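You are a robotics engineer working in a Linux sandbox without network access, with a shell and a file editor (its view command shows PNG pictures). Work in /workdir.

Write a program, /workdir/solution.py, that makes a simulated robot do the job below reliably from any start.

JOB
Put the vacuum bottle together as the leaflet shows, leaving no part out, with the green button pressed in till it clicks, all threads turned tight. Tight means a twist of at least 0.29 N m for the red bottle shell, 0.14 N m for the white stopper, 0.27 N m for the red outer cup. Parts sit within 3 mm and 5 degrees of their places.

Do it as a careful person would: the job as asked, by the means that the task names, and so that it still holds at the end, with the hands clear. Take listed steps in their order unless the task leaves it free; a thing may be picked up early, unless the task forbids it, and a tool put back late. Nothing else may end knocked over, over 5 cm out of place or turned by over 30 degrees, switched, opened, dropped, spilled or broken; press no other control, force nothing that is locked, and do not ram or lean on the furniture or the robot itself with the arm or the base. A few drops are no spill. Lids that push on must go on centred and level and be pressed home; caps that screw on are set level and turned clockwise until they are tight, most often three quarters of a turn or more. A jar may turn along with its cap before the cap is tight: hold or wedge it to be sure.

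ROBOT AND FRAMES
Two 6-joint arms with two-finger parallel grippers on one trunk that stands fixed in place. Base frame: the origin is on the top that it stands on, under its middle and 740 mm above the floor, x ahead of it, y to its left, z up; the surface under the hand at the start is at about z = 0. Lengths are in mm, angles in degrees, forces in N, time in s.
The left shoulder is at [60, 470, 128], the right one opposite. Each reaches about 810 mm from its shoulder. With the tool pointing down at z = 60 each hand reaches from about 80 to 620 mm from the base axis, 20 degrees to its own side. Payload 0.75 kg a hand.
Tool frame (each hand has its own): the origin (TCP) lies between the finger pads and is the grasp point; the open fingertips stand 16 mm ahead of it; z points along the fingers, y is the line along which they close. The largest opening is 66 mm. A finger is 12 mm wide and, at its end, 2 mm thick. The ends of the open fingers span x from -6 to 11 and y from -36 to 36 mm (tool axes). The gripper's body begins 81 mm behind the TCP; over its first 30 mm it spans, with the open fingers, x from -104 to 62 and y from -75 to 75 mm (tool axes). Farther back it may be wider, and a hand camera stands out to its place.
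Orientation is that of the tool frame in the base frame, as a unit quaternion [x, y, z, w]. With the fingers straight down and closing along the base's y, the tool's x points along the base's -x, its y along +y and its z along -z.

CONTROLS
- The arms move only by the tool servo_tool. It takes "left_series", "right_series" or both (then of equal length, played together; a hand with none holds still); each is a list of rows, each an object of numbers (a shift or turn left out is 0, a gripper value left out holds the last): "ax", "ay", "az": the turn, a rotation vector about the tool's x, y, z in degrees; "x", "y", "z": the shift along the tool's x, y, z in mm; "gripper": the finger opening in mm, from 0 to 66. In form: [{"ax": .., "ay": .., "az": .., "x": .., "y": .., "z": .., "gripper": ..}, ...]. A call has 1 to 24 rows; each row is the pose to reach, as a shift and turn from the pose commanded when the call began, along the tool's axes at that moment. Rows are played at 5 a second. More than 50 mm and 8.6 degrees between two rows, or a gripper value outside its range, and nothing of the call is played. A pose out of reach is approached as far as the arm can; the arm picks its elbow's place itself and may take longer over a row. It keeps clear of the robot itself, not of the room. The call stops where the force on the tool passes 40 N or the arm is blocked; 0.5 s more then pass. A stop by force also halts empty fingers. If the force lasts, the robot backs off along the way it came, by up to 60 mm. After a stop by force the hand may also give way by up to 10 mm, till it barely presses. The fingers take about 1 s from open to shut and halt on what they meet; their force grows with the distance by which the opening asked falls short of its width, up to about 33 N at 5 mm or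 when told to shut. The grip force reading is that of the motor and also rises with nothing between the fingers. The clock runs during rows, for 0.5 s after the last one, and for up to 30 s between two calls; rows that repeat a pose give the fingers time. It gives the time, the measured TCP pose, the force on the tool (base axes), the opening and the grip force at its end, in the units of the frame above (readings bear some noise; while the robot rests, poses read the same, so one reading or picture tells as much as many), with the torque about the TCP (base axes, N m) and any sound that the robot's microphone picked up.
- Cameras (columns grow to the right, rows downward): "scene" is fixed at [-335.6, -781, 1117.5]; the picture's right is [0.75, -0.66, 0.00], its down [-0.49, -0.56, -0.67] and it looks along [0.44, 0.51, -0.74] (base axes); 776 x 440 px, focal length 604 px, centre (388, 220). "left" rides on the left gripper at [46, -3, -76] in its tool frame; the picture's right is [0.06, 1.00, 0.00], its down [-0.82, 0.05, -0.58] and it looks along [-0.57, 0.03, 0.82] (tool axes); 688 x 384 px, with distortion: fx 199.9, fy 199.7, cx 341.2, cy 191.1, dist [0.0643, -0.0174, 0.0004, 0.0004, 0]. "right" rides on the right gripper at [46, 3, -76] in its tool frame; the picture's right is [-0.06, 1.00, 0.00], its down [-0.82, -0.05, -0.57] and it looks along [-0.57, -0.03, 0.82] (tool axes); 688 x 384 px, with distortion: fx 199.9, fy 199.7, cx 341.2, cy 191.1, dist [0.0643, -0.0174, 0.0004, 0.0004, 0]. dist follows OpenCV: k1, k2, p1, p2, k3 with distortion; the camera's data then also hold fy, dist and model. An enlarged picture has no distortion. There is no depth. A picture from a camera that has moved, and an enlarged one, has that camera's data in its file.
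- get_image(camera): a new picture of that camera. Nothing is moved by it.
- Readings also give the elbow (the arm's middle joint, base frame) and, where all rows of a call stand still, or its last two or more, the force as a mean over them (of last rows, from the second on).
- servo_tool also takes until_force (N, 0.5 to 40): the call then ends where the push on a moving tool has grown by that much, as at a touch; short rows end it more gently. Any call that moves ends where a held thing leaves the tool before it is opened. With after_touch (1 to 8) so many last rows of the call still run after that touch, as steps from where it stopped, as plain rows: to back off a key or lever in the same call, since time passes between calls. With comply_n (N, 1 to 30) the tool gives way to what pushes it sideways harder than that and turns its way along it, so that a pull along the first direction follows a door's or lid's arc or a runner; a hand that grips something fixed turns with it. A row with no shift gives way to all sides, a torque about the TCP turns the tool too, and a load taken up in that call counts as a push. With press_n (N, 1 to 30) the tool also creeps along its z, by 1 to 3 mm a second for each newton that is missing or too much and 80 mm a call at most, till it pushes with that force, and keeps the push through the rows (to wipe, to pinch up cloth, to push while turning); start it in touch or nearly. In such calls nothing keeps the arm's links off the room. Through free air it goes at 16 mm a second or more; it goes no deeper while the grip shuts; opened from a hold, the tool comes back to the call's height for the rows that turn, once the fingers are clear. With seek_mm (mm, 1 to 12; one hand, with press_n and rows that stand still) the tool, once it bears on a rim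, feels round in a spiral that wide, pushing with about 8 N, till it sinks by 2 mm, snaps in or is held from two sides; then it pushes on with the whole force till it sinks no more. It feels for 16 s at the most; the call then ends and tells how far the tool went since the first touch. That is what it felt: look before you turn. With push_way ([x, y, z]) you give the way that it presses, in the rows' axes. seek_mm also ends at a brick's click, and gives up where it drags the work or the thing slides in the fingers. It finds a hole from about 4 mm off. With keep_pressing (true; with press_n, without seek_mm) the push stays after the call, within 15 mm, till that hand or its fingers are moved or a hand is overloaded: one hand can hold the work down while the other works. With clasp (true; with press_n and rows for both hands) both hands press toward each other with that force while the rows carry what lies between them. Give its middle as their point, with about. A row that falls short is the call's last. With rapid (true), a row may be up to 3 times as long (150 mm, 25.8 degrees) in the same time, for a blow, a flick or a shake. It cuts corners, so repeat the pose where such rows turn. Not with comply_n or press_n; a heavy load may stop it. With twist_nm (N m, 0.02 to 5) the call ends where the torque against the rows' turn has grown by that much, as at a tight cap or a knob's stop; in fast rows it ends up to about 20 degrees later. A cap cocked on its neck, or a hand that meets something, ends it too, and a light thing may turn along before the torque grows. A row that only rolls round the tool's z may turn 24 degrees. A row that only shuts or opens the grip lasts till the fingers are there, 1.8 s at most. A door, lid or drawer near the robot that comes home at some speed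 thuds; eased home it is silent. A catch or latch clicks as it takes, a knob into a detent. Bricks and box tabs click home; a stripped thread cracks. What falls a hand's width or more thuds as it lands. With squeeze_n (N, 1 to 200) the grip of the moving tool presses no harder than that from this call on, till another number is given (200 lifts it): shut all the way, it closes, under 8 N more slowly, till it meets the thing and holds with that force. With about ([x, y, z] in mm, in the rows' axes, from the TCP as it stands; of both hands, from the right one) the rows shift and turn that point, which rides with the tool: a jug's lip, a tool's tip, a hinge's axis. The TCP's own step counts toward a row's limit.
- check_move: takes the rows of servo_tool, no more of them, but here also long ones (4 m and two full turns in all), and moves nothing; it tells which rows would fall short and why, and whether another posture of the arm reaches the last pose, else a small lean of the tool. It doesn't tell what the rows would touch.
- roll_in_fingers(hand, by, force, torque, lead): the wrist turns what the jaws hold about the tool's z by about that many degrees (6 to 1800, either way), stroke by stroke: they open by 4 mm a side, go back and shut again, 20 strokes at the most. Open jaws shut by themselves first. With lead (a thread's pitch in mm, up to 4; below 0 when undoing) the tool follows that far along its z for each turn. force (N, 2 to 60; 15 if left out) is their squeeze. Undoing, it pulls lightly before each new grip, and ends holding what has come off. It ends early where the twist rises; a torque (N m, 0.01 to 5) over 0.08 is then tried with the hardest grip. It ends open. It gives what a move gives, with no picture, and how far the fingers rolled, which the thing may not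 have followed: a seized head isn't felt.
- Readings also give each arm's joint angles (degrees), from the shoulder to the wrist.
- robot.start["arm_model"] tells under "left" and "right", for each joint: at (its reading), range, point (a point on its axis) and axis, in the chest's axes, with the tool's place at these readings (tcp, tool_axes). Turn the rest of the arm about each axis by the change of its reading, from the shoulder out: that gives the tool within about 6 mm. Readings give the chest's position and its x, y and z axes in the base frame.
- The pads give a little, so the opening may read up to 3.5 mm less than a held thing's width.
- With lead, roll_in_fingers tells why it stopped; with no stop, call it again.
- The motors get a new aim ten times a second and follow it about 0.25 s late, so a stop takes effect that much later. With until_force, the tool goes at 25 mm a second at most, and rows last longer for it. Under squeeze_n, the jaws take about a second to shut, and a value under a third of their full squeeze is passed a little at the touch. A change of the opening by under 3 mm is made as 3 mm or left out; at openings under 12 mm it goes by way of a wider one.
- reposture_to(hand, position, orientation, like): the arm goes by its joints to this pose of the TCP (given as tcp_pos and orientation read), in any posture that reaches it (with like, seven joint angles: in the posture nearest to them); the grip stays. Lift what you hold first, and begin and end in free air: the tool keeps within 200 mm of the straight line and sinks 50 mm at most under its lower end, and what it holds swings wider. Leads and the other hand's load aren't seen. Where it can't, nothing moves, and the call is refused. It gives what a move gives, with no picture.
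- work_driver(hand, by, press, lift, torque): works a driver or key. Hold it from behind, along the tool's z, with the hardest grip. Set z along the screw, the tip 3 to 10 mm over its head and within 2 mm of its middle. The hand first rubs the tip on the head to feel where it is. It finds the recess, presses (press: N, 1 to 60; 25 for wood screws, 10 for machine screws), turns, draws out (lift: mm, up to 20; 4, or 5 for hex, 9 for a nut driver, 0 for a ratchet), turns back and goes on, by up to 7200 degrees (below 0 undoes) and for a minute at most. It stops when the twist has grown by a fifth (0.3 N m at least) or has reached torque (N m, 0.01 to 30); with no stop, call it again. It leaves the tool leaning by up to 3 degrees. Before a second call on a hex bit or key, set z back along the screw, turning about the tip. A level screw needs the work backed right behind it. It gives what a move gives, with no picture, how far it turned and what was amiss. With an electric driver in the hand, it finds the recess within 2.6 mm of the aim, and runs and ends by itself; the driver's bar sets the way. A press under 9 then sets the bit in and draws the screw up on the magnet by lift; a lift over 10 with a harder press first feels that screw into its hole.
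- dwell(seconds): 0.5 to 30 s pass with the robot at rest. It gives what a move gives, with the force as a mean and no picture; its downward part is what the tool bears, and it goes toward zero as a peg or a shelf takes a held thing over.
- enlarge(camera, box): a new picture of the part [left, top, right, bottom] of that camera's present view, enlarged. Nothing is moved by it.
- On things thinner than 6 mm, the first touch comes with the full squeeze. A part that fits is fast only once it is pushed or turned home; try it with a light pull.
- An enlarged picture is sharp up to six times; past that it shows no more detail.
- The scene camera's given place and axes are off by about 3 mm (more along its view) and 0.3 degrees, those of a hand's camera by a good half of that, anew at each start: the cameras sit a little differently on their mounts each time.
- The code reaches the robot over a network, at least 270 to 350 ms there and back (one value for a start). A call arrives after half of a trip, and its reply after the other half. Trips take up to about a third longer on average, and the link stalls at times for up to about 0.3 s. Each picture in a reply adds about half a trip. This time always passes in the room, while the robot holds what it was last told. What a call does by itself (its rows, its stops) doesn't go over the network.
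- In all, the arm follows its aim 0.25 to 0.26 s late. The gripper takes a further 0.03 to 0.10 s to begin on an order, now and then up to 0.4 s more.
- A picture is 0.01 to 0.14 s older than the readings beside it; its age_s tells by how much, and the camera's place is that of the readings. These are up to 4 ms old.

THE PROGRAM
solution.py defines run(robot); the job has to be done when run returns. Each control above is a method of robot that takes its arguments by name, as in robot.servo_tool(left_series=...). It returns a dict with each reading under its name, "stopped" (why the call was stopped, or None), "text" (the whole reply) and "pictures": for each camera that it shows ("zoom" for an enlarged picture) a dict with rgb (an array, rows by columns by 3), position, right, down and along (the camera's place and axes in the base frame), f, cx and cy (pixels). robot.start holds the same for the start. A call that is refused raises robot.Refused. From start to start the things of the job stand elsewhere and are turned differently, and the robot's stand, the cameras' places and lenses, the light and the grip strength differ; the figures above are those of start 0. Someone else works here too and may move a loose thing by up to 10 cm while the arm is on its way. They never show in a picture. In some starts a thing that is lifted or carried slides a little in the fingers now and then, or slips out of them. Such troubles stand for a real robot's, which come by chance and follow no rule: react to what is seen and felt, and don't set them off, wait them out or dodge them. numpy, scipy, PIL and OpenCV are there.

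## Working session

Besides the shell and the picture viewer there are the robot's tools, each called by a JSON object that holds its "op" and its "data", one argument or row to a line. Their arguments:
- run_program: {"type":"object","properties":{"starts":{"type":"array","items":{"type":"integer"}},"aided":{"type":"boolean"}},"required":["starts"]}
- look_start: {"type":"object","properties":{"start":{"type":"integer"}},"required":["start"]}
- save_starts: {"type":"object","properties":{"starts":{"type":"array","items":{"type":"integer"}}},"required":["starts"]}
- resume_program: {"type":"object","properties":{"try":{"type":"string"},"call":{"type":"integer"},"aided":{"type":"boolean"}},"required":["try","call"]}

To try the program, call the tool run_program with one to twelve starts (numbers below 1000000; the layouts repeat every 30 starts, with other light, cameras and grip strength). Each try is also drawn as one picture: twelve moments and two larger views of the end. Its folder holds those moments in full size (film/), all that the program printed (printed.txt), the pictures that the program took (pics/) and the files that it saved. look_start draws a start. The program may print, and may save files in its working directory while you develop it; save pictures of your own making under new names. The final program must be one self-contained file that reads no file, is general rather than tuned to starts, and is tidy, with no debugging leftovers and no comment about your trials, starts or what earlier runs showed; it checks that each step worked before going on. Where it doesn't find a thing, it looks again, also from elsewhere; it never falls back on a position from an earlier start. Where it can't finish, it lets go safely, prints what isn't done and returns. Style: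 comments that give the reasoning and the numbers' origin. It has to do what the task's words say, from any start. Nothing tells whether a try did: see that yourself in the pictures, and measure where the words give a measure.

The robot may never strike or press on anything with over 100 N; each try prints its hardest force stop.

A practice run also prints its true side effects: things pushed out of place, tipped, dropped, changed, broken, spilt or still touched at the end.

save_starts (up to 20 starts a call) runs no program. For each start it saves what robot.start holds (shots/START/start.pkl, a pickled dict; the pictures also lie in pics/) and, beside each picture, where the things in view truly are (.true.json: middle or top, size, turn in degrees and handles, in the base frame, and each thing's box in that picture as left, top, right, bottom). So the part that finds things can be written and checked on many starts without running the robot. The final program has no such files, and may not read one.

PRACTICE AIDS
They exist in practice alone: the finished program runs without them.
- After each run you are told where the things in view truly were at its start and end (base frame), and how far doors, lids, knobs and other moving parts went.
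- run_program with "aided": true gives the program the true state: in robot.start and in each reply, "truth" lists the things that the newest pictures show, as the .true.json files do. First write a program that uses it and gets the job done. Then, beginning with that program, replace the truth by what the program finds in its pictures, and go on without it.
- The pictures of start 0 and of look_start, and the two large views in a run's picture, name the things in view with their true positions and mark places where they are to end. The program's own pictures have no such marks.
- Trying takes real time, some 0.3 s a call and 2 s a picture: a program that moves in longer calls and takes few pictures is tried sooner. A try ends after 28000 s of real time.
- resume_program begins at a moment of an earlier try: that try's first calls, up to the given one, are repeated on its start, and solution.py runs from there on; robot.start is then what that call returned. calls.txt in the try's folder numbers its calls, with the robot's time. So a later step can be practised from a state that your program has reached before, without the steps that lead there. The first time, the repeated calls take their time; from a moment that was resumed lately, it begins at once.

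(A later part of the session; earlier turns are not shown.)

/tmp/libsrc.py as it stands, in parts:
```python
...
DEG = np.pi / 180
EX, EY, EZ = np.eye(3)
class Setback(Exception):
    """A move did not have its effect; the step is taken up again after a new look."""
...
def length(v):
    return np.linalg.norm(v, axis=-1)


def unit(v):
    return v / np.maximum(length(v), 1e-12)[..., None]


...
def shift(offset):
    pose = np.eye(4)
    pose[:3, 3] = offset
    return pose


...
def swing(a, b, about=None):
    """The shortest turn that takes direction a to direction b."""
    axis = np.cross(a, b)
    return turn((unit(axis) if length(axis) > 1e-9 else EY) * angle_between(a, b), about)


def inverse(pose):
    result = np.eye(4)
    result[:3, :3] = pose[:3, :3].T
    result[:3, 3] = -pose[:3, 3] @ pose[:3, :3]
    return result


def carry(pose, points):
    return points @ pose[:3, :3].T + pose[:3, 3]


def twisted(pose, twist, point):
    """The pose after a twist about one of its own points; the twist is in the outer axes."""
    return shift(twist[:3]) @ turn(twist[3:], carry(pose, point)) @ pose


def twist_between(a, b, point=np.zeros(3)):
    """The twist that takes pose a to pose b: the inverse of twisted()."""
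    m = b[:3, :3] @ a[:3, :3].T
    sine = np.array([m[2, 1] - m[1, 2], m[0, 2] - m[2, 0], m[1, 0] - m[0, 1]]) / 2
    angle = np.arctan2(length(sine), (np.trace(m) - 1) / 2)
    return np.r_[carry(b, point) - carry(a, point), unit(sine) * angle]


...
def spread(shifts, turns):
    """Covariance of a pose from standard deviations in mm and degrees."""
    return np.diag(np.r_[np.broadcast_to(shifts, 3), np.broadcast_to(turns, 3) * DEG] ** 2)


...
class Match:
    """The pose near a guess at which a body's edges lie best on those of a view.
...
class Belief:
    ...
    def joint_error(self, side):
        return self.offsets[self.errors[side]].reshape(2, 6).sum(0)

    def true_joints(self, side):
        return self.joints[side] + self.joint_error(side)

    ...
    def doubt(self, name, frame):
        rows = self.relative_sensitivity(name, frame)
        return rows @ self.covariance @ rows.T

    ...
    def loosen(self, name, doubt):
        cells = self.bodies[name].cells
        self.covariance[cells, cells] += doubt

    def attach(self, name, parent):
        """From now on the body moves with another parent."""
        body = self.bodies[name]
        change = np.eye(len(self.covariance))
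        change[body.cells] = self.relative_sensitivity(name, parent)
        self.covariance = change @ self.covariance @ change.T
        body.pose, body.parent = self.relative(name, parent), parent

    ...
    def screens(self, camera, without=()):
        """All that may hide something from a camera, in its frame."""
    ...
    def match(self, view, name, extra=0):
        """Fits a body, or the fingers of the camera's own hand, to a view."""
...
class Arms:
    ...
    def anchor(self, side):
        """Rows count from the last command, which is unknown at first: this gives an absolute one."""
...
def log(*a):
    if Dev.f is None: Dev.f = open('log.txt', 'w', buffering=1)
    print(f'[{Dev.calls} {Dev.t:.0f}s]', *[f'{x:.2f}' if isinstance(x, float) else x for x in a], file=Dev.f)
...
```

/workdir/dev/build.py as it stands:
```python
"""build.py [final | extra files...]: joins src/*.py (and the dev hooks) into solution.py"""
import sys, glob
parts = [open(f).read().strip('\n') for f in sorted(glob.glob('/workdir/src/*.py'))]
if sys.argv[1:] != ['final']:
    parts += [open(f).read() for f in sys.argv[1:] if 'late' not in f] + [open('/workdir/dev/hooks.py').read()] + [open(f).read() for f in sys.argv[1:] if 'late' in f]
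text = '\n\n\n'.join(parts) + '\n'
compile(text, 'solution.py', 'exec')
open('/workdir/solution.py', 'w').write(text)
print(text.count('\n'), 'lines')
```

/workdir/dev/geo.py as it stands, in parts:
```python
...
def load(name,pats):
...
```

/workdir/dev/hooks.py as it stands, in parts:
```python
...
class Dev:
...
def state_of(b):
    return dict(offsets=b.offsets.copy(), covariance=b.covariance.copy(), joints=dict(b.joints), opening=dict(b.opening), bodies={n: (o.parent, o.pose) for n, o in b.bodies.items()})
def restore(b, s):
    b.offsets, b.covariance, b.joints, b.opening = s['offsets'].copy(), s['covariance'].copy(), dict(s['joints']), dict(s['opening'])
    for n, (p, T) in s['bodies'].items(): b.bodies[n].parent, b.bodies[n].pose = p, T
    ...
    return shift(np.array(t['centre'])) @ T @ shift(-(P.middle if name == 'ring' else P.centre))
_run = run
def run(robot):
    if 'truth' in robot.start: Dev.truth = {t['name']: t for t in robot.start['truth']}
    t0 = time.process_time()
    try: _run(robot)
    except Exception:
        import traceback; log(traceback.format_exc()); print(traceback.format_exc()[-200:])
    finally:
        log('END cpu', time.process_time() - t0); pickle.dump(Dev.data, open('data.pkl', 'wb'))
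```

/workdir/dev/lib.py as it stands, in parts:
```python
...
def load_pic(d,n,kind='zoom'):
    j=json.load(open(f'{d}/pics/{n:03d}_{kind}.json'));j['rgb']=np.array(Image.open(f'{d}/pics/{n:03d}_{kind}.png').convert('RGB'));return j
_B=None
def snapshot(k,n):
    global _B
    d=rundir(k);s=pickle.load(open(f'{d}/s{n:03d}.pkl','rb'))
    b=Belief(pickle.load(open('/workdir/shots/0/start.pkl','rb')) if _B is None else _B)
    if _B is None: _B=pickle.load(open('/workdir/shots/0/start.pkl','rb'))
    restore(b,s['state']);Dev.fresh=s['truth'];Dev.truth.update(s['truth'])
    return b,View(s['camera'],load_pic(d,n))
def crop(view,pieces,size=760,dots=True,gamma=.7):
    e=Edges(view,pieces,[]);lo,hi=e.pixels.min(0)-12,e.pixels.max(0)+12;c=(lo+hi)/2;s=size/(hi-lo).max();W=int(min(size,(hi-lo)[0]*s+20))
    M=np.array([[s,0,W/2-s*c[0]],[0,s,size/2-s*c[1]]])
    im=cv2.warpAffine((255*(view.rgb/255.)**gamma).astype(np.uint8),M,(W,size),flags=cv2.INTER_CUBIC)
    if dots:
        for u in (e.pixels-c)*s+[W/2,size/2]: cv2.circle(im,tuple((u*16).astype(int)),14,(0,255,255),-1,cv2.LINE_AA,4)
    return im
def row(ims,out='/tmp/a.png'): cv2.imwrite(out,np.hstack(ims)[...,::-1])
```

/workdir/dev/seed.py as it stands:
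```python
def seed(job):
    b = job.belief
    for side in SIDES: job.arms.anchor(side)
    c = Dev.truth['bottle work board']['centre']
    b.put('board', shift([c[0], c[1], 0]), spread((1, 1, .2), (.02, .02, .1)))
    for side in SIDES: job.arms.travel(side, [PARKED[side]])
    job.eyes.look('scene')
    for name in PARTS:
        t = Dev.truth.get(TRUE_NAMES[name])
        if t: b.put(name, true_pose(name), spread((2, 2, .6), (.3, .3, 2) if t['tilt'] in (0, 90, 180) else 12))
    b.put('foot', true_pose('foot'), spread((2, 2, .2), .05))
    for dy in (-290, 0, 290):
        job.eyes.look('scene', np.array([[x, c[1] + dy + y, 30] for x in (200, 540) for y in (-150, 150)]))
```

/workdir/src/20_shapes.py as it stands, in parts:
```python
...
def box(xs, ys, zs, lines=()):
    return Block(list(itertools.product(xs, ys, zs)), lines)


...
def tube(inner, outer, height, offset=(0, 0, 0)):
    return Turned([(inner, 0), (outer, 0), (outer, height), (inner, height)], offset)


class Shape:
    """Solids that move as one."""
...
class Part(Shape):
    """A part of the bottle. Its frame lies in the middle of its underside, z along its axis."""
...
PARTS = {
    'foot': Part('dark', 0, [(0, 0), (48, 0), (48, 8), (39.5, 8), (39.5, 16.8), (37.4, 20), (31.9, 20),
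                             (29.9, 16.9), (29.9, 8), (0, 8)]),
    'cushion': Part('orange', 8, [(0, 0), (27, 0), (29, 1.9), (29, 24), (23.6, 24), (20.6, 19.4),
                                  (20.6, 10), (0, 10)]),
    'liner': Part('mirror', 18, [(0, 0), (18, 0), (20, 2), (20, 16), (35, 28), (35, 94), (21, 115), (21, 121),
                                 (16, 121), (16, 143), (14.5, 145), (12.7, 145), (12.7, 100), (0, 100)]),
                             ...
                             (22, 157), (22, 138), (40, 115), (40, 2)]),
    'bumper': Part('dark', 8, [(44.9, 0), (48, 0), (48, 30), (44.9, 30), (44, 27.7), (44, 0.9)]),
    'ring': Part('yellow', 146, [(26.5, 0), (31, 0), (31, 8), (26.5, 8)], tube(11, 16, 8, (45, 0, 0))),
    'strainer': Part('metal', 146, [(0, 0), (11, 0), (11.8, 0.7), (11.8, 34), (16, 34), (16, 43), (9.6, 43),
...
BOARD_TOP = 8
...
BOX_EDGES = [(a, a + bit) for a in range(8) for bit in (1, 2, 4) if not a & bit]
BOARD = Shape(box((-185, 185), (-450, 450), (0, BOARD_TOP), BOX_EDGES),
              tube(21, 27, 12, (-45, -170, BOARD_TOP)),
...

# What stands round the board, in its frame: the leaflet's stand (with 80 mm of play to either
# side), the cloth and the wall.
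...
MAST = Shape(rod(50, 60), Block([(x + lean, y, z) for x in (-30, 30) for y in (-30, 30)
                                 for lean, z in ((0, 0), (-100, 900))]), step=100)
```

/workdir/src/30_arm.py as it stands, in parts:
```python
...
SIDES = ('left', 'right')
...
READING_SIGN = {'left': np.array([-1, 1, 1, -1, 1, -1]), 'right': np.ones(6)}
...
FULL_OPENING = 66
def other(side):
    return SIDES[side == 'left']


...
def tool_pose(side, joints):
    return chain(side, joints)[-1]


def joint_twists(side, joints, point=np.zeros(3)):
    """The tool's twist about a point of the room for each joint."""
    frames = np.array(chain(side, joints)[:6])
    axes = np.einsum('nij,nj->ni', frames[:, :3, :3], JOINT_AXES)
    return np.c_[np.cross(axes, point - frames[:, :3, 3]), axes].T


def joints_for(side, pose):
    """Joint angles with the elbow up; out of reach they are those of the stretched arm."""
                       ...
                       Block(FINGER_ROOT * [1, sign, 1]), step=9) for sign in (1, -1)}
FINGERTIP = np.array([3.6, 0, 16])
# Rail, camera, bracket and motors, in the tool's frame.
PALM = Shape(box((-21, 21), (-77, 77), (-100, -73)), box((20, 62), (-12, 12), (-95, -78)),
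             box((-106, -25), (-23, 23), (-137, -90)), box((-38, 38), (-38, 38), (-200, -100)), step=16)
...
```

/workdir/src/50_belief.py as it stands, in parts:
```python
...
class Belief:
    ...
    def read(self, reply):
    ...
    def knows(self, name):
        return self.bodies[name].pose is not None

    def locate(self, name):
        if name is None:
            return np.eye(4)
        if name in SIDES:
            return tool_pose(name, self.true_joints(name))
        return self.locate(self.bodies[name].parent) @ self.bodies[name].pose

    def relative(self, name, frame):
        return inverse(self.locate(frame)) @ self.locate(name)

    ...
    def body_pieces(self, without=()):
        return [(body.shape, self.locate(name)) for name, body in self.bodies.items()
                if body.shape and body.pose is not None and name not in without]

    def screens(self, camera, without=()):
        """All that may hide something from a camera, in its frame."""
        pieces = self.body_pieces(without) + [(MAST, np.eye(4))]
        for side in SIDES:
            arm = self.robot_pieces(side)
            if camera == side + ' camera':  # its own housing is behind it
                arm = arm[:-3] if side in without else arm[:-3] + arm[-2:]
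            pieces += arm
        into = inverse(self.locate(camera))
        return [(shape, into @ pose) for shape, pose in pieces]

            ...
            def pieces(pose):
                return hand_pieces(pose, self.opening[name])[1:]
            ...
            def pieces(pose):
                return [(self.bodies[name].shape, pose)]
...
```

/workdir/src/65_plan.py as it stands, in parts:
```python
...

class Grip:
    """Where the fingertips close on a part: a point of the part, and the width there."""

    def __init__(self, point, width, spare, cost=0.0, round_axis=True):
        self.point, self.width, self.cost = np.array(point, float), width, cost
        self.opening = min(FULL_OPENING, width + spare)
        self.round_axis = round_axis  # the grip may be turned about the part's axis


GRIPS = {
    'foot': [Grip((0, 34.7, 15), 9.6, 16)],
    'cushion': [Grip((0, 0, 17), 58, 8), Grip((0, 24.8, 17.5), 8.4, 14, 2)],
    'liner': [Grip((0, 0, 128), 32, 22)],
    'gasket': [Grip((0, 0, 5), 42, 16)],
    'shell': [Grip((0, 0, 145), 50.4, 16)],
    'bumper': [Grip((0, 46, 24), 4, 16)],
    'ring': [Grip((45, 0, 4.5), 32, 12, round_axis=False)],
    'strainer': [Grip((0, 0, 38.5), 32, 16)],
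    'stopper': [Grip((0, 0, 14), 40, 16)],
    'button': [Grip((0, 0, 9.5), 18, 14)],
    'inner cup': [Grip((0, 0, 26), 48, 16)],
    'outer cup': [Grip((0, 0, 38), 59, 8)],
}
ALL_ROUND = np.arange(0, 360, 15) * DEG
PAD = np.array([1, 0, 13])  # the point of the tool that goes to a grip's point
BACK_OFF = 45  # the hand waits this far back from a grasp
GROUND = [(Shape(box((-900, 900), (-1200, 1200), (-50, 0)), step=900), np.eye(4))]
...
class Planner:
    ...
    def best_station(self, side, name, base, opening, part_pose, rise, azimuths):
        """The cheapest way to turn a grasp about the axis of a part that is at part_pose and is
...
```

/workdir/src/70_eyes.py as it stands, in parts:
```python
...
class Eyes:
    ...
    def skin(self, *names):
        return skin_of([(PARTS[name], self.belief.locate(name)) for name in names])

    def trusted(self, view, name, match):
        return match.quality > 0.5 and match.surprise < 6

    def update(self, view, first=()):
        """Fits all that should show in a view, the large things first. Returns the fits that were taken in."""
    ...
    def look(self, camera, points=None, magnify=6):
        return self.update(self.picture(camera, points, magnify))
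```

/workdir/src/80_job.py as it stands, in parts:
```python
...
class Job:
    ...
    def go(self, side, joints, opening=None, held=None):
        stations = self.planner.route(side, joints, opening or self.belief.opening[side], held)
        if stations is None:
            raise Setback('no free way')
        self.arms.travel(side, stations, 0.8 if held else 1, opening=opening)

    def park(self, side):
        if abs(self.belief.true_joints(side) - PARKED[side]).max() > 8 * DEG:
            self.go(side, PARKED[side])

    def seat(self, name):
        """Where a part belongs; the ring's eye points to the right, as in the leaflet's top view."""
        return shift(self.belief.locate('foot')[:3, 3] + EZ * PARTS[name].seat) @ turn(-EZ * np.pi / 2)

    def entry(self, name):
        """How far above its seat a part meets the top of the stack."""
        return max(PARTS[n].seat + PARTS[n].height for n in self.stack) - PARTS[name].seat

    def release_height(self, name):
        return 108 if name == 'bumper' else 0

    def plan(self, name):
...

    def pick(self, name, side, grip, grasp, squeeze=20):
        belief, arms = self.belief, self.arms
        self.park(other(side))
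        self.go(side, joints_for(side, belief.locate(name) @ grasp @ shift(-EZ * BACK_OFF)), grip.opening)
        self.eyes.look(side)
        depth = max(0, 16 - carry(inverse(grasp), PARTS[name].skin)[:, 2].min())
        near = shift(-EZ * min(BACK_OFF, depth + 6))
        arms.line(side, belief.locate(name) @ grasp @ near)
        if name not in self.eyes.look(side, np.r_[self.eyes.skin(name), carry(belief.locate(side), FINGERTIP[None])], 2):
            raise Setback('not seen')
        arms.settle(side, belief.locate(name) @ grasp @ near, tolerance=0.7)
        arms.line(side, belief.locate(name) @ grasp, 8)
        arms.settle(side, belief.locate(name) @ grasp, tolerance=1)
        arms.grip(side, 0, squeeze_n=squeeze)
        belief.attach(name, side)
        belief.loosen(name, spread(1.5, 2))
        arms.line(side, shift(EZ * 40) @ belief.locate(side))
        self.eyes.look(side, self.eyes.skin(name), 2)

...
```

View /tmp/a.png

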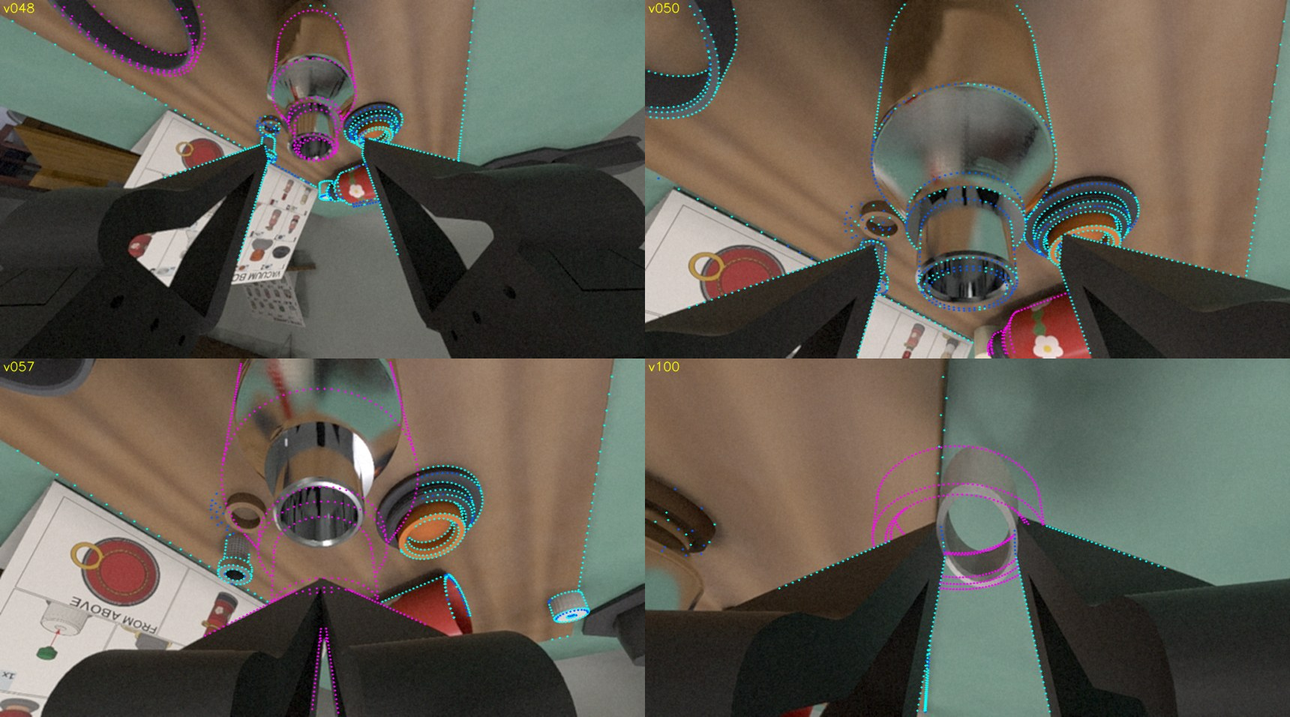

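```bash
cd /workdir
python3 - <<'E'
import re
p='src/20_shapes.py';s=open(p).read()
a=s.index("    'liner': Part(");b=s.index("    'bumper': Part(")
s=s[:a]+"""    'liner': Part('mirror', 18, [(0, 0), (18, 0), (20.2, 2), (20.2, 17), (35, 28.3), (35, 96.3), (21.2, 118.4),
                                 (21.2, 123.4), (16.4, 123.4), (16.4, 143.5), (15.2, 145), (14.3, 145),
                                 (13.2, 143), (13.2, 100), (0, 100)]),
    'gasket': Part('white', 141.4, [(18, 0), (21, 0), (21, 11), (18, 11), (16.9, 9.4), (16.9, 1.4)]),
    'shell': Part('red', 8, [(41.1, 0), (43, 0), (43, 114.6), (28.4, 136), (24.9, 136), (24.9, 160), (16.6, 160),
                             (16.6, 171.2), (16, 172), (13.2, 172), (13.2, 157), (22, 157), (22, 138),
                             (39.7, 114), (39.7, 2)]),
"""+s[b:]
a=s.index("BOARD = Shape(");b=s.index("# What stands round")
s=s[:a]+"""NESTS = Shape(tube(21, 27, 12, (-45, -170, BOARD_TOP)), tube(13, 18, 12, (95, -100, BOARD_TOP)),
              tube(5, 9, 4, (-65, -385, BOARD_TOP)))
BOARD = Shape(box((-185, 185), (-450, 450), (0, BOARD_TOP), BOX_EDGES), *NESTS.solids)

"""+s[b:]
open(p,'w').write(s)
p='src/50_belief.py';s=open(p).read()
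s=s.replace("""        pieces = self.body_pieces(without) + [(MAST, np.eye(4))]
""","""        pieces = self.body_pieces(['board', *without]) + [(MAST, np.eye(4))]
        if self.knows('board') and 'board' not in without:
            pieces.append((NESTS, self.locate('board')))
""")
open(p,'w').write(s)
p='dev/lib.py';s=open(p).read()
s=s.replace("""    j=json.load(open(f'{d}/pics/{n:03d}_{kind}.json'));j['rgb']=np.array(Image.open(f'{d}/pics/{n:03d}_{kind}.png').convert('RGB'));return j""",
"""    calls=[x['n'] for x in pickle.load(open(d+'/data.pkl','rb')) if x['control']=='enlarge'];fs=sorted(glob.glob(d+'/pics/*_zoom.png'),key=lambda f:int(os.path.basename(f).split('_')[0]))
    f=fs[len(fs)-len(calls)+calls.index(n)];j=json.load(open(f[:-3]+'json'));j['rgb']=np.array(Image.open(f).convert('RGB'));return j""")
open(p,'w').write(s)
p='dev/build.py';s=open(p).read()
s=s.replace("text = ","if sys.argv[1:] == ['final']:\n    parts = ['\\n'.join(l for l in p.split('\\n') if not l.lstrip().startswith('log(')) for p in parts]\ntext = ",1)
open(p,'w').write(s)
E
cat > /tmp/n.py <<'E'
exec(open('/workdir/dev/lib.py').read())
ims=[]
for n,k in((50,1),(57,1),(48,1),(89,2),(100,0),(89,0)):
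    b,v=snapshot(11,n);P=b.relative('board',v.camera)
    try: ims.append(crop(v,[(Shape(NESTS.solids[k]),P)],size=300))
    except Exception as e: print(n,k,e)
b,v=snapshot(11,9);ims.append(crop(v,[(PARTS['ring'],b.relative('ring',v.camera))],size=300))
row(ims)
E
python3 /tmp/n.py; grep -A12 "^\[\(11\|13\|22\|25\|44\) .*LOOK" runs/011_start12/log.txt | grep ring
```

```text
89 2 zero-size array to reduction operation minimum which has no identity
[11 20s]       + ring       q0.68 vis0.26 n24 sur1.9 jump [ 0.2 -1.1  1.3] [ 0.2 -0.1  0. ] err[ 1.   1.5 -0.3] tilt 0.2/0
```

View /tmp/a.png

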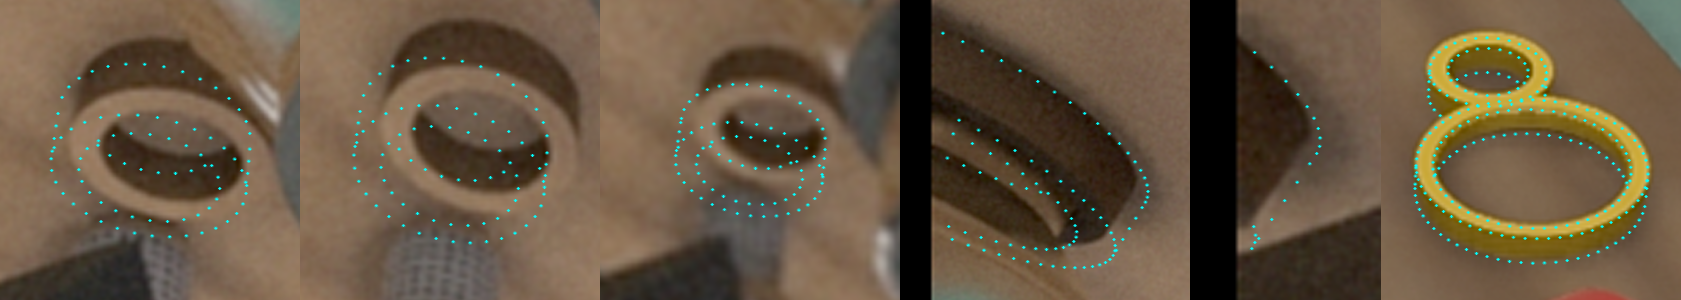

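```bash
cd /workdir && cat > /tmp/n.py <<'E'
exec(open('/workdir/dev/lib.py').read())
ims=[]
for n in(50,57,48,9,8,7,59,84,85):
    b,v=snapshot(11,n);P=b.relative('board',v.camera)
    best=None
    for r0,r1,h in itertools.product((12,12.5,13),(16.5,17.5),(8,10,12)):
        S_=Shape(tube(r0,r1,h));G=P@shift((85,-100,8));R=P[:3,:3];D=np.zeros((6,6));D[:3,:3]=R@np.diag([64,64,.1])@R.T;D[3:,3:]=np.eye(3)*1e-8
        m=Match(v,lambda p:[(S_,p)],np.zeros(3),G,D,b.screens(v.camera,['board']))
        if m.quality and(best is None or m.quality>best[0]): best=(m.quality,r0,r1,h,(inverse(P)@m.pose)[:3,3],S_,m.pose)
    if best: print(n,best[:5]);ims.append(crop(v,[(best[5],best[6])],size=250))
b,v=snapshot(11,9);res=[]
for x,r0,r1,h,z in itertools.product((44,45,46),(9,10,11),(15,16,17),(4,6,8),(0,1,2)):
    if h+z>8: continue
    S_=Shape(PARTS['ring'].solids[0],tube(r0,r1,h,(x,0,z)))
    m=Match(v,lambda p:[(S_,p)],EZ*4,b.relative('ring',v.camera),b.doubt('ring',v.camera),[]);res.append((m.quality,x,r0,r1,h,z,S_,m.pose))
res.sort(key=lambda r:-r[0]);print([r[:6] for r in res[:6]]);ims.append(crop(v,[res[0][6:]],size=250))
row(ims)
E
python3 /tmp/n.py
```

```text
50 (np.float64(0.602824911508363), 13, 17.5, 12, array([  86.76, -102.36,    8.21]))
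48 (np.float64(0.712421033396133), 12, 17.5, 12, array([  81.01, -106.1 ,    8.  ]))
8 (np.float64(0.6700106068378014), 13, 17.5, 12, array([ 85.53, -99.84,   8.07]))
7 (np.float64(0.7426560391963296), 13, 17.5, 12, array([  85.87, -100.06,    8.02]))
59 (np.float64(0.7416012537696458), 13, 16.5, 12, array([  87.27, -100.99,    8.01]))
85 (np.float64(0.6213112412373663), 13, 17.5, 12, array([  85.38, -100.85,    8.05]))
[(np.float64(0.8046449383202361), 46, 11, 17, 6, 0), (np.float64(0.8035540452061082), 44, 11, 17, 6, 2), (np.float64(0.8031847493429333), 44, 11, 17, 8, 0), (np.float64(0.7992727772661719), 45, 11, 17, 6, 1), (np.float64(0.7947606381331804), 44, 11, 17, 6, 1), (np.float64(0.7861485839721394), 44, 10, 17, 6, 2)]
```

View /tmp/a.png

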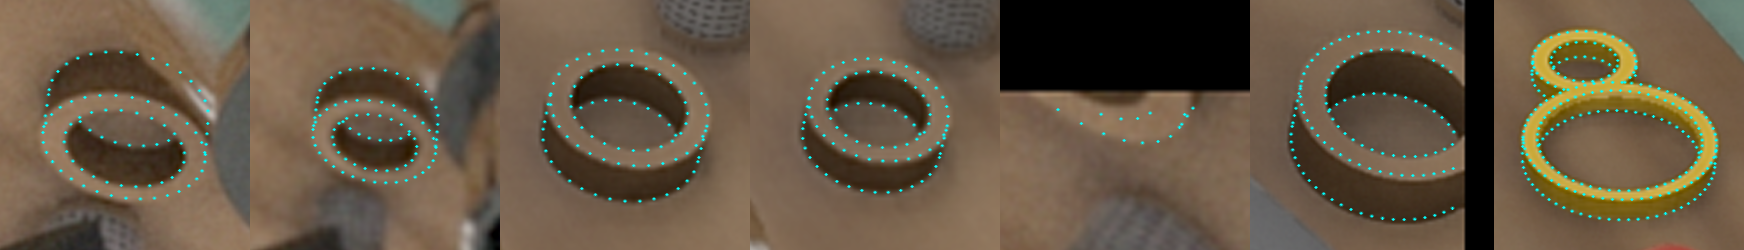

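```bash
cd /workdir && sed -i 's/tube(13, 18, 12, (95, -100, BOARD_TOP))/tube(12.5, 17.5, 12, (85, -100, BOARD_TOP))/; s/tube(11, 16, 8, (45, 0, 0))/tube(11, 17, 6, (44, 0, 1))/' src/20_shapes.py && cat > src/60_motion.py <<'E'
# ---------------------------------------------------------------------------------------------
# Moving the arms. Goals are true poses; the believed joint errors and the friction are made up for.

class Arms:
    # Each joint is a spring with friction: it sags under a part of the hand's weight, and it only
    # moves once its command leads it by some play, which grows with that weight's lever.
    STIFFNESS = np.array([200, 240, 190, 95, 95, 12]) * 1e3  # N mm per radian
    SAGGING_WEIGHT = np.array([0, 10, 6, 5, 5, 0])  # N
    RUBBING_WEIGHT = np.array([0, 7, 6, 2, 2, 0])  # N
    IDLE_PLAY = np.array([0.28, 0.02, 0.02, 0.15, 0.14, 0.25]) * DEG
    ROW_SHIFT, ROW_TURN, ROWS = 36, 7 * DEG, 24  # within what servo_tool allows

    def __init__(self, robot, belief):
        self.robot, self.belief = robot, belief
        self.reply = robot.start
        self.aim = dict(belief.joints)  # the last command
        self.adrift = set(SIDES)  # the arms whose last command is known to half a degree only
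        self.bias = {side: np.zeros(6) for side in SIDES}  # the sag beyond what is foreseen

    def call(self, control, **arguments):
        reply = getattr(self.robot, control)(**arguments)
        if control != 'enlarge':
            self.reply = reply
            self.belief.read(reply)
        return reply

    def anchor(self, side):
        """Rows count from the last command, which is unknown at first and after a stop: this gives
        an absolute one."""
        self.aim[side] = self.belief.joints[side] + self.friction(side, self.belief.joints[side])[0]
        pose = tool_pose(side, self.aim[side])
        vector = cv2.Rodrigues(pose[:3, :3])[0].ravel()
        quaternion = np.r_[unit(vector) * np.sin(length(vector) / 2), np.cos(length(vector) / 2)]
        try:
            self.call('reposture_to', hand=side, position=pose[:3, 3].tolist(), orientation=quaternion.tolist(),
                      like=self.reply[side + '_joint angles'])
        except self.robot.Refused:
            return  # the bias takes up the difference
        self.adrift.discard(side)
        self.bias[side] = np.zeros(6)

    def friction(self, side, joints):
        """The middle and the half width of the range in which a command may lead the joints at rest."""
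        lever = joint_twists(side, joints, carry(tool_pose(side, joints), -120 * EZ))[2] / self.STIFFNESS
        return lever * self.SAGGING_WEIGHT, self.IDLE_PLAY + abs(lever) * self.RUBBING_WEIGHT

    def between(self, side, start, end, pace=1.0):
        """Evenly spaced joint angles after start and up to end, close enough to be rows."""
        for count in itertools.count(1):
            steps = np.linspace(start, end, count + 1)
            poses = [tool_pose(side, joints) for joints in steps]
            twists = np.array([twist_between(a, b) for a, b in zip(poses, poses[1:])])
            if (length(twists[:, :3]).max() <= pace * self.ROW_SHIFT and abs(end - start).max() <= count * 10 * DEG
                    and length(twists[:, 3:]).max() <= pace * self.ROW_TURN):
                return list(steps[1:])

    def send(self, side, aims, opening=None, **options):
        """Commands joint angles, one row each. Returns why the robot stopped short, or None."""
        aims = [step for a, b in zip([self.aim[side]] + aims, aims) for step in self.between(side, a, b, 1.15)]
        size = -(-len(aims) // -(-len(aims) // (self.ROWS - 3)))
        for first in range(0, len(aims), size):
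            back = inverse(tool_pose(side, self.aim[side]))
            rows = []
            for self.aim[side] in aims[first:first + size]:
                twist = twist_between(np.eye(4), back @ tool_pose(side, self.aim[side])) / np.repeat([1, DEG], 3)
                rows.append(dict(zip(('x', 'y', 'z', 'ax', 'ay', 'az'), twist.tolist())))
                if opening is not None:
                    rows[-1]['gripper'] = float(opening)
            stopped = self.call('servo_tool', **{side + '_series': rows}, **options)['stopped']
            if stopped:
                self.aim[side] = self.belief.joints[side]  # as the robot does after a stop
                self.adrift.add(side)
                return stopped
        return None

    def follow(self, side, path, push=0, learn=True, **options):
        """Takes an arm through true joint angles, with a downward push in N at each of them."""
        error, last = self.belief.joint_error(side), self.belief.joints[side]
        start, lead, aims = last, np.zeros(6), []
        for joints, force in zip(path, np.broadcast_to(push, len(path))):
            goal = joints - error
            moving = abs(goal - last) > 0.1 * DEG
            lead, last = np.where(moving, np.sign(goal - last), lead), np.where(moving, goal, last)
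            give = -force * joint_twists(side, joints, carry(tool_pose(side, joints), PAD))[2] / self.STIFFNESS
            lead = np.where(abs(give) > 0.1 * DEG, np.sign(give), lead)
            sag, play = self.friction(side, joints)
            aims.append(goal + sag + self.bias[side] + lead * play + give)
        stopped = self.send(side, aims + aims[-1:], **options)
        if learn and not stopped:  # what is left of a short move in free air shows an unforeseen sag
            miss = goal - self.belief.joints[side]
            telling = (lead != 0) & (abs(goal - start).max() < 12 * DEG)
            self.bias[side] = np.clip(self.bias[side] + 0.6 * miss * telling, -0.9 * DEG, 0.9 * DEG)
        return stopped

    def travel(self, side, stations, pace=1.0, **options):
        if side in self.adrift:
            self.anchor(side)
        stations = [self.belief.true_joints(side)] + list(stations)
        path = [step for a, b in zip(stations, stations[1:]) for step in self.between(side, a, b, pace)]
        self.bias[side] = self.bias[side] / 2
        if self.follow(side, path, **options):
            raise Setback('the arm was stopped on its way')

    def straight(self, side, goal, step=12, start=None):
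        """The joint angles along a straight line of the fingertips."""
        start = self.belief.locate(side) if start is None else start
        twist = twist_between(start, goal, FINGERTIP)
        count = int(max(length(twist[:3]) / step, length(twist[3:]) / (4 * DEG))) + 1
        path = [joints_for(side, twisted(start, twist * (i + 1) / count, FINGERTIP)) for i in range(count)]
        if min(map(leeway, path)) < -5 * DEG:
            raise Setback('the hand cannot reach that far')
        return path

    def line(self, side, goal, step=12, **options):
        if self.follow(side, self.straight(side, goal, step), **options):
            raise Setback('the hand was stopped')

    def settle(self, side, goal, point=FINGERTIP, tolerance=0.6, slack=1.5):
        """Brings a point of the hand to its goal in free air, to within a tolerance sideways and a
        slack in height. The big joints stick and slip by a millimetre's worth, so the last bit is
        left to the wrist."""
        for _ in range(5):
            joints, pose = self.belief.true_joints(side), self.belief.locate(side)
            miss = twist_between(pose, goal, point)
            if length(miss[:2]) < tolerance and abs(miss[2]) < slack and length(miss[3:]) < 1 * DEG:
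                break
            change = joints_for(side, goal) - joints
            if abs(change).max() > 2 * DEG:
                self.line(side, goal, 6)
                continue
            rows = joint_twists(side, joints, carry(pose, point))
            rows, miss = (a / np.array([[0.3, 0.3, slack / 2, 0.5 * DEG, 0.5 * DEG, 1 * DEG]]).T
                          for a in (rows, miss[:, None]))
            options = []  # as few joints as will do: each that moves may miss by a tenth of a degree
            for used in itertools.product((0, 1), repeat=6):
                change = np.linalg.lstsq(rows * used, miss, rcond=None)[0]
                if (abs(change[:, 0]) > 0.1 * DEG).sum() == sum(used):
                    scatter = ((rows * used * 0.1 * DEG) ** 2).sum()
                    options.append((((rows @ change - miss) ** 2).sum() + scatter, change[:, 0]))
            change = min(options, key=lambda option: option[0])[1]
            if not change.any():
                break
            self.follow(side, [joints + change])

    def grip(self, side, opening, **options):
        """Moves the fingers alone; they take a second for their whole way."""
        self.send(side, [self.aim[side]] * 6, opening, **options)
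        return self.belief.opening[side]

    def twist(self, side):
        """The torque in N m against a clockwise turn of the hand."""
        return -tool_pose(side, self.belief.joints[side])[:3, 2] @ self.reply[side + '_wrist_torque']
E
python3 - <<'E'
p='/workdir/src/65_plan.py';s=open(p).read()
a=s.index("class Grip:");b=s.index("ALL_ROUND")
s=s[:a]+'''class Grip:
    """Where the fingertips close on a part: a point of the part, and the width there."""

    def __init__(self, point, width, spare, cost=0.0, round_axis=True, soft=False):
        self.point, self.width, self.cost = np.array(point, float), width, cost
        self.opening = min(FULL_OPENING, width + spare)
        self.round_axis = round_axis  # the grip may be turned about the part's axis
        self.shut = width - 2.5 if soft else 0  # rubber is only dented, so that it stays round


GRIPS = {
    'cushion': [Grip((0, 0, 17), 58, 8, soft=True), Grip((0, 24.8, 17.5), 8.4, 14, 2)],
    'liner': [Grip((0, 0, 131), 32.8, 22)],
    'gasket': [Grip((0, 0, 5.5), 42, 16, soft=True)],
    'shell': [Grip((0, 0, 144), 49.8, 16)],
    'bumper': [Grip((0, 46, 22), 4, 16)],
    'ring': [Grip((44, 0, 4.5), 34, 12, round_axis=False)],
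    'strainer': [Grip((0, 0, 38.5), 32, 16)],
    'stopper': [Grip((0, 0, 9), 40, 16)],
    'button': [Grip((0, 0, 9.5), 18, 14)],
    'inner cup': [Grip((0, 0, 20), 48, 16)],
    'outer cup': [Grip((0, 0, 22), 59, 8)],
}
'''+s[b:]
s=s.replace("PAD = np.array([1, 0, 13])  # the point of the tool that goes to a grip's point\n","")
open(p,'w').write(s)
p='/workdir/src/30_arm.py';s=open(p).read()
s=s.replace("FINGERTIP = np.array([3.6, 0, 16])\n","FINGERTIP = np.array([3.6, 0, 16])\nPAD = np.array([2, 0, 12])  # the point of the tool that goes to a grip's point\n")
open(p,'w').write(s)
p='/workdir/src/70_eyes.py';s=open(p).read()
s=s.replace("return match.quality > 0.5 and match.surprise < 6","return match.quality > (0.4 if name == 'liner' else 0.5) and match.surprise < 6 and match.share > 0.12")
open(p,'w').write(s)
p='/workdir/src/80_job.py';s=open(p).read()
a=s.index("    def pick(");
s=s[:a]+'''    def reach(self, name, side, grip, grasp):
        """Brings the open fingers round a part, with a look from afar and one from close by."""
        belief, arms = self.belief, self.arms
        self.park(other(side))
        self.go(side, joints_for(side, belief.locate(name) @ grasp @ shift(-EZ * BACK_OFF)), grip.opening)
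        self.eyes.look(side)
        depth = max(0, 16 - carry(inverse(grasp), PARTS[name].skin)[:, 2].min())
        near = shift(-EZ * min(BACK_OFF, depth + 6))
        arms.line(side, belief.locate(name) @ grasp @ near)
        if name not in self.eyes.look(side, np.r_[self.eyes.skin(name), carry(belief.locate(side), FINGERTIP[None])], 2):
            raise Setback('not seen')
        arms.settle(side, belief.locate(name) @ grasp @ near, tolerance=1, slack=3)
        arms.line(side, belief.locate(name) @ grasp, 8)
        arms.settle(side, belief.locate(name) @ grasp, tolerance=1, slack=1.2)

    def seize(self, name, side, grip):
        width = self.arms.grip(side, grip.shut, squeeze_n=200)
        log('GRIP', name, width)
        if not grip.width - 5 < width < grip.width + 3:
            raise Setback('the fingers did not close on it')
        self.belief.attach(name, side)
        self.belief.loosen(name, spread(1.5, 2))

    def pick(self, name, side, grip, grasp):
        self.reach(name, side, grip, grasp)
        self.seize(name, side, grip)
        self.arms.line(side, shift(EZ * 40) @ self.belief.locate(side), 8)
        self.eyes.look(side, self.eyes.skin(name), 2)

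    def aligned(self, side, name, target, hand=None):
        """The hand's pose, near its present one, that puts the held part on the target's axis."""
        hand = self.belief.locate(side) if hand is None else hand
        part = hand @ self.belief.relative(name, side)
        if name == 'ring':
            return target @ inverse(part) @ hand
        return shift(target[:3, 3] - part[:3, 3]) @ swing(part[:3, 2], target[:3, 2], part[:3, 3]) @ hand

    def bring(self, name, side, grip):
        belief = self.belief
        base = inverse(belief.relative(name, side))
        target = shift(EZ * self.release_height(name)) @ self.seat(name)
        rise = self.entry(name) - self.release_height(name) + 20
        cost, grasp = self.planner.best_station(side, name, base, grip.width + 6, target, rise, ALL_ROUND if grip.round_axis else [0])
        log('HOVER', name, cost)
        self.go(side, joints_for(side, shift(EZ * rise) @ target @ grasp), held=name)
        belief.loosen(name, spread(1, 1.5))
        self.eyes.look(side)
        self.eyes.look('scene', self.eyes.skin(name, *self.stack))

    def hover(self, name, side, height):
        belief, arms = self.belief, self.arms
        for turn_number in range(4):
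            goal = self.aligned(side, name, shift(EZ * height) @ self.seat(name))
            point = belief.relative(name, side)[:3, 3]
            miss = twist_between(belief.locate(side), goal, point)
            log('MISS', miss[:3], miss[3:] / DEG, 'sd', np.sqrt(np.diag(belief.doubt(name, 'foot')))[:3])
            arms.settle(side, goal, point, slack=2.5)
            if turn_number and length(miss[:2]) < 1:
                break
            self.eyes.look(side, self.eyes.skin(name, *self.stack), 3)

    def height(self, name):
        return self.belief.locate(name)[2, 3] - self.seat(name)[2, 3]

    def lower(self, name, side, height, force=0):
        goal = self.aligned(side, name, shift(EZ * height) @ self.seat(name))
        path = self.arms.straight(side, goal, 4)
        path += path[-1:] * 2
        self.arms.follow(side, path, np.r_[np.zeros(len(path) - 2), force / 2, force], learn=False)
        log('LOWER', name, 'to', float(height), 'F', force, 'got', self.belief.locate(name)[:3, 3] - self.seat(name)[:3, 3])
        return self.height(name)

    def let_go(self, name, side, grip):
        belief = self.belief
        self.arms.follow(side, [belief.true_joints(side)], learn=False)
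        self.arms.grip(side, min(FULL_OPENING, grip.width + 10))
        belief.attach(name, 'foot')
        belief.loosen(name, spread(1.5, 2))
        belief.loosen('foot', spread((2, 2, 0), 0))
        self.arms.line(side, belief.locate(side) @ shift(-EZ * BACK_OFF))
        if name not in self.stack:
            self.stack.append(name)

    def install(self, name):
        _, side, grip, grasp, _ = self.plan(name)
        self.pick(name, side, grip, grasp)
        self.bring(name, side, grip)
        for gate in GATES[name]:
            self.hover(name, side, gate + 5)
            self.lower(name, side, max(0, gate - 6))
        self.lower(name, side, self.release_height(name), 3)
        self.let_go(name, side, grip)
        self.eyes.look(side, self.eyes.skin(*self.stack), 2)
        self.eyes.look('scene', self.eyes.skin(*self.stack))


GATES = {'cushion': [12], 'liner': [14], 'gasket': [21.6], 'shell': [155, 14], 'bumper': [172], 'ring': [34],
         'strainer': [34], 'stopper': [20], 'button': [5], 'inner cup': [38], 'outer cup': [58]}


def run(robot):
    job = Job(robot)
    experiment(job)
'''
open(p,'w').write(s)
p='/workdir/dev/hooks.py';s=open(p).read()
s=s.replace("_run = run\n",'''def checkpoint(job, tag):
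    a = job.arms
    pickle.dump(dict(state=state_of(job.belief), mounts=job.belief.mounts, aim=a.aim, bias=a.bias, adrift=a.adrift, calls=Dev.calls, truth=Dev.truth,
                     lenses={c: (v.focal, v.centre, v.size) for c, v in job.eyes.lenses.items()},
                     job={k: v for k, v in vars(job).items() if k not in ('belief', 'arms', 'eyes', 'planner')}), open(f'ck_{tag}.pkl', 'wb'))
    log('CHECKPOINT', tag)
def resumed(robot):
    c = pickle.loads(zlib.decompress(base64.b64decode(RESUME)))
    robot.start['pictures'] = {k: dict(rgb=np.zeros((s[1], s[0], 3), np.uint8), f=f, cx=m[0] + .5, cy=m[1] + .5, position=[0, 0, 0], right=EX, down=EY, along=EZ) for k, (f, m, s) in c['lenses'].items()}
    for side in SIDES:
        q = c['state']['joints'][side]
        robot.start.setdefault(side + '_joint angles', list(np.insert(q / DEG * READING_SIGN[side], 2, 0))); robot.start.setdefault(side + '_tcp_pos', tool_pose(side, q)[:3, 3]); robot.start.setdefault(side + '_width', 0)
    job = Job(robot); a = job.arms
    restore(job.belief, c['state']); job.belief.mounts = c['mounts']; a.aim, a.bias, a.adrift = c['aim'], c['bias'], c['adrift']
    vars(job).update(c['job']); Dev.calls = c['calls']; Dev.truth = c['truth']
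    return job
_run = run
''').replace("    try: _run(robot)","    try: experiment(resumed(robot)) if 'RESUME' in globals() else _run(robot)")
open(p,'w').write(s)
E
cat > dev/resume.py <<'E'
"""resume.py RUN TAG: writes /tmp/late_resume.py with that checkpoint"""
import sys,glob,zlib,base64,pickle
n,_,s=sys.argv[1].partition('_');d=sorted(glob.glob(f'/workdir/runs/{int(n):03d}_start{s or "*"}'))[0]
raw=open(f'{d}/ck_{sys.argv[2]}.pkl','rb').read()
open('/tmp/late_resume.py','w').write('RESUME = %r\n'%base64.b64encode(zlib.compress(raw)).decode())
print(d,'call',pickle.loads(raw)['calls'])
E
cat > dev/L <<'E'
#!/bin/bash
# L RUN [from] [to] : short log without per-call and per-fit lines;  V=1 adds calls, V=2 adds fits
d=$(ls -d /workdir/runs/$(printf %03d ${1%%_*})_start$( [[ $1 == *_* ]] && echo ${1##*_} || echo '*') | head -1)
awk -v a=${2:-0} -v b=${3:-99999} -v V=${V:-0} '{ if ($1 ~ /^\[[0-9]+$/) n=substr($1,2)+0; if(n<a||n>b) next;
 if ($3==".") { if (V==1||V==3|| $0 ~ /stopped/) print; next } if ($3=="+"||$3=="-"||$3=="joints"||$3=="LOOK") { if (V>=2) print; next } print }' $d/log.txt | cut -c1-${W:-220}
E
chmod +x dev/L
cat > dev/x1.py <<'E'
def experiment(job):
    seed(job)
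    for name in ('cushion', 'liner', 'gasket'):
        checkpoint(job, name); job.install(name)
    checkpoint(job, 'shell')
E
python3 dev/build.py dev/seed.py dev/x1.py && python3 dev/fake.py 12; tail -5 /tmp/fake/log.txt
```

```text
1398 lines
[159 0s]       - gasket     q0.38 vis0.83 n102 sur1.9 jump [-14.3  13.1 -13.5] [-4.3 -8.4 11.2] err[139.7 259.9 136.3] tilt 0.9/13
[159 0s]       + stopper    q0.84 vis1.00 n98 sur0.1 jump [ 0. -0. -0.] [ 0.1 -0.   0. ] err[0.5 1.  0.2] tilt 0.4/0
[159 0s]       + button     q0.72 vis1.00 n75 sur0.0 jump [-0.  -0.  -0.1] [-0. -0.  0.] err[-0.2  0.   0.1] tilt 0.1/0
[159 0s] CHECKPOINT shell
[159 0s] END cpu 12.62
```

{"op": "run_program", "data": {
  "starts": [12,7],
  "aided": true
}}

```text
start 12: the program ran to its end; ended at 93 s after 56 calls; force stops 0; side effects: tea flask liner is still touched; picture: runs/014_start12/film.png
truly, at the start (base frame, mm): orange cushion middle [157.0, 207.0, 17.0], turned -172.0 degrees; bottle liner middle [318.0, -110.0, 81.0], turned -90.0 degrees; white gasket middle [162.0, -203.0, 10.0], turned -14.0 degrees; grey bumper ring middle [430.0, -217.0, 23.0], turned -4.0 degrees; yellow carrying ring middle [487.0, 375.0, 12.0], turned 78.0 degrees; tea strainer middle [487.0, -15.0, 30.0], turned 163.0 degrees; cream inner cup middle [508.0, 238.0, 30.0], turned -100.0 degrees; red bottle shell middle [402.0, 200.0, 51.0], turned 7.0 degrees; white stopper middle [194.0, 337.0, 23.0], turned -14.0 degrees; green pouring button middle [298.0, -325.0, 15.0], turned -90.0 degrees; red outer cup middle [368.0, -338.0, 41.0], turned 177.0 degrees; bottle foot middle [308.0, 60.0, 18.0], turned -90.0 degrees; bottle work board middle [363.0, 60.0, 10.0], turned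 -90.0 degrees; leaflet middle [656.0, 60.0, 133.0], turned -90.0 degrees
truly, at the end (base frame, mm): orange cushion middle [306.0, 62.0, 28.0], turned 77.0 degrees; bottle liner middle [325.0, -99.0, 83.0], turned -88.0 degrees; white gasket middle [162.0, -203.0, 10.0], turned -14.0 degrees; grey bumper ring middle [430.0, -217.0, 23.0], turned -4.0 degrees; yellow carrying ring middle [487.0, 375.0, 12.0], turned 78.0 degrees; tea strainer middle [487.0, -15.0, 30.0], turned 163.0 degrees; cream inner cup middle [508.0, 238.0, 30.0], turned -100.0 degrees; red bottle shell middle [402.0, 200.0, 51.0], turned 7.0 degrees; white stopper middle [194.0, 337.0, 23.0], turned -14.0 degrees; red outer cup middle [368.0, -338.0, 41.0], turned 177.0 degrees; bottle foot middle [306.0, 61.0, 18.0], turned -89.0 degrees; bottle work board middle [363.0, 60.0, 10.0], turned -90.0 degrees; leaflet middle [656.0, 60.0, 133.0], turned -90.0 degrees; yellow teacloth middle [307.0, -504.0, 26.0], its own corners [[310.0, -473.0, 1.0], [400.0, -546.0, 1.0], [336.0, -447.0, 1.0], [192.0, -516.0, 1.0]], 17% lying open
e(name, side, grip)
    ~~~~~~~~~~^^^^^^^^^^^^^^^^^^
  File "solution.py", line 1191, in seize
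    raise Setback('the fingers did not close on it')
<run_path>.Setback: the fingers did not close on it

start 7: the program ran to its end; ended at 133 s after 82 calls; force stops 0; side effects: none; picture: runs/014_start7/film.png
truly, at the start (base frame, mm): orange cushion middle [208.0, 52.0, 20.0], turned 93.0 degrees; bottle liner middle [318.0, -110.0, 81.0], turned -90.0 degrees; white gasket middle [230.0, -268.0, 14.0], turned 5.0 degrees; grey bumper ring middle [464.0, -214.0, 23.0], turned 149.0 degrees; yellow carrying ring middle [433.0, 446.0, 12.0], turned -175.0 degrees; tea strainer middle [489.0, 149.0, 30.0], turned -81.0 degrees; cream inner cup middle [426.0, 43.0, 30.0], turned 99.0 degrees; red bottle shell middle [343.0, 223.0, 51.0], turned -5.0 degrees; white stopper middle [210.0, 342.0, 23.0], turned 178.0 degrees; green pouring button middle [309.0, -335.0, 15.0], turned 61.0 degrees; red outer cup middle [531.0, -359.0, 41.0], turned -68.0 degrees; bottle foot middle [308.0, 60.0, 18.0], turned -90.0 degrees; bottle work board middle [363.0, 60.0, 10.0], turned -90.0 degrees; leaflet middle [656.0, 60.0, 133.0], turned -90.0 degrees
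truly, at the end (base frame, mm): orange cushion middle [308.0, 60.0, 28.0], turned 60.0 degrees; bottle liner middle [308.0, 59.0, 98.0], turned -89.0 degrees; white gasket middle [228.0, -270.0, 14.0], turned 6.0 degrees; grey bumper ring middle [464.0, -214.0, 23.0], turned 149.0 degrees; yellow carrying ring middle [433.0, 446.0, 12.0], turned -175.0 degrees; tea strainer middle [489.0, 149.0, 30.0], turned -81.0 degrees; cream inner cup middle [426.0, 43.0, 30.0], turned 99.0 degrees; red bottle shell middle [343.0, 223.0, 51.0], turned -5.0 degrees; white stopper middle [210.0, 342.0, 23.0], turned 178.0 degrees; green pouring button middle [309.0, -335.0, 15.0], turned 61.0 degrees; red outer cup middle [531.0, -359.0, 41.0], turned -68.0 degrees; bottle foot middle [308.0, 60.0, 18.0], turned -90.0 degrees; bottle work board middle [363.0, 60.0, 10.0], turned -90.0 degrees; leaflet middle [656.0, 60.0, 133.0], turned -90.0 degrees
```

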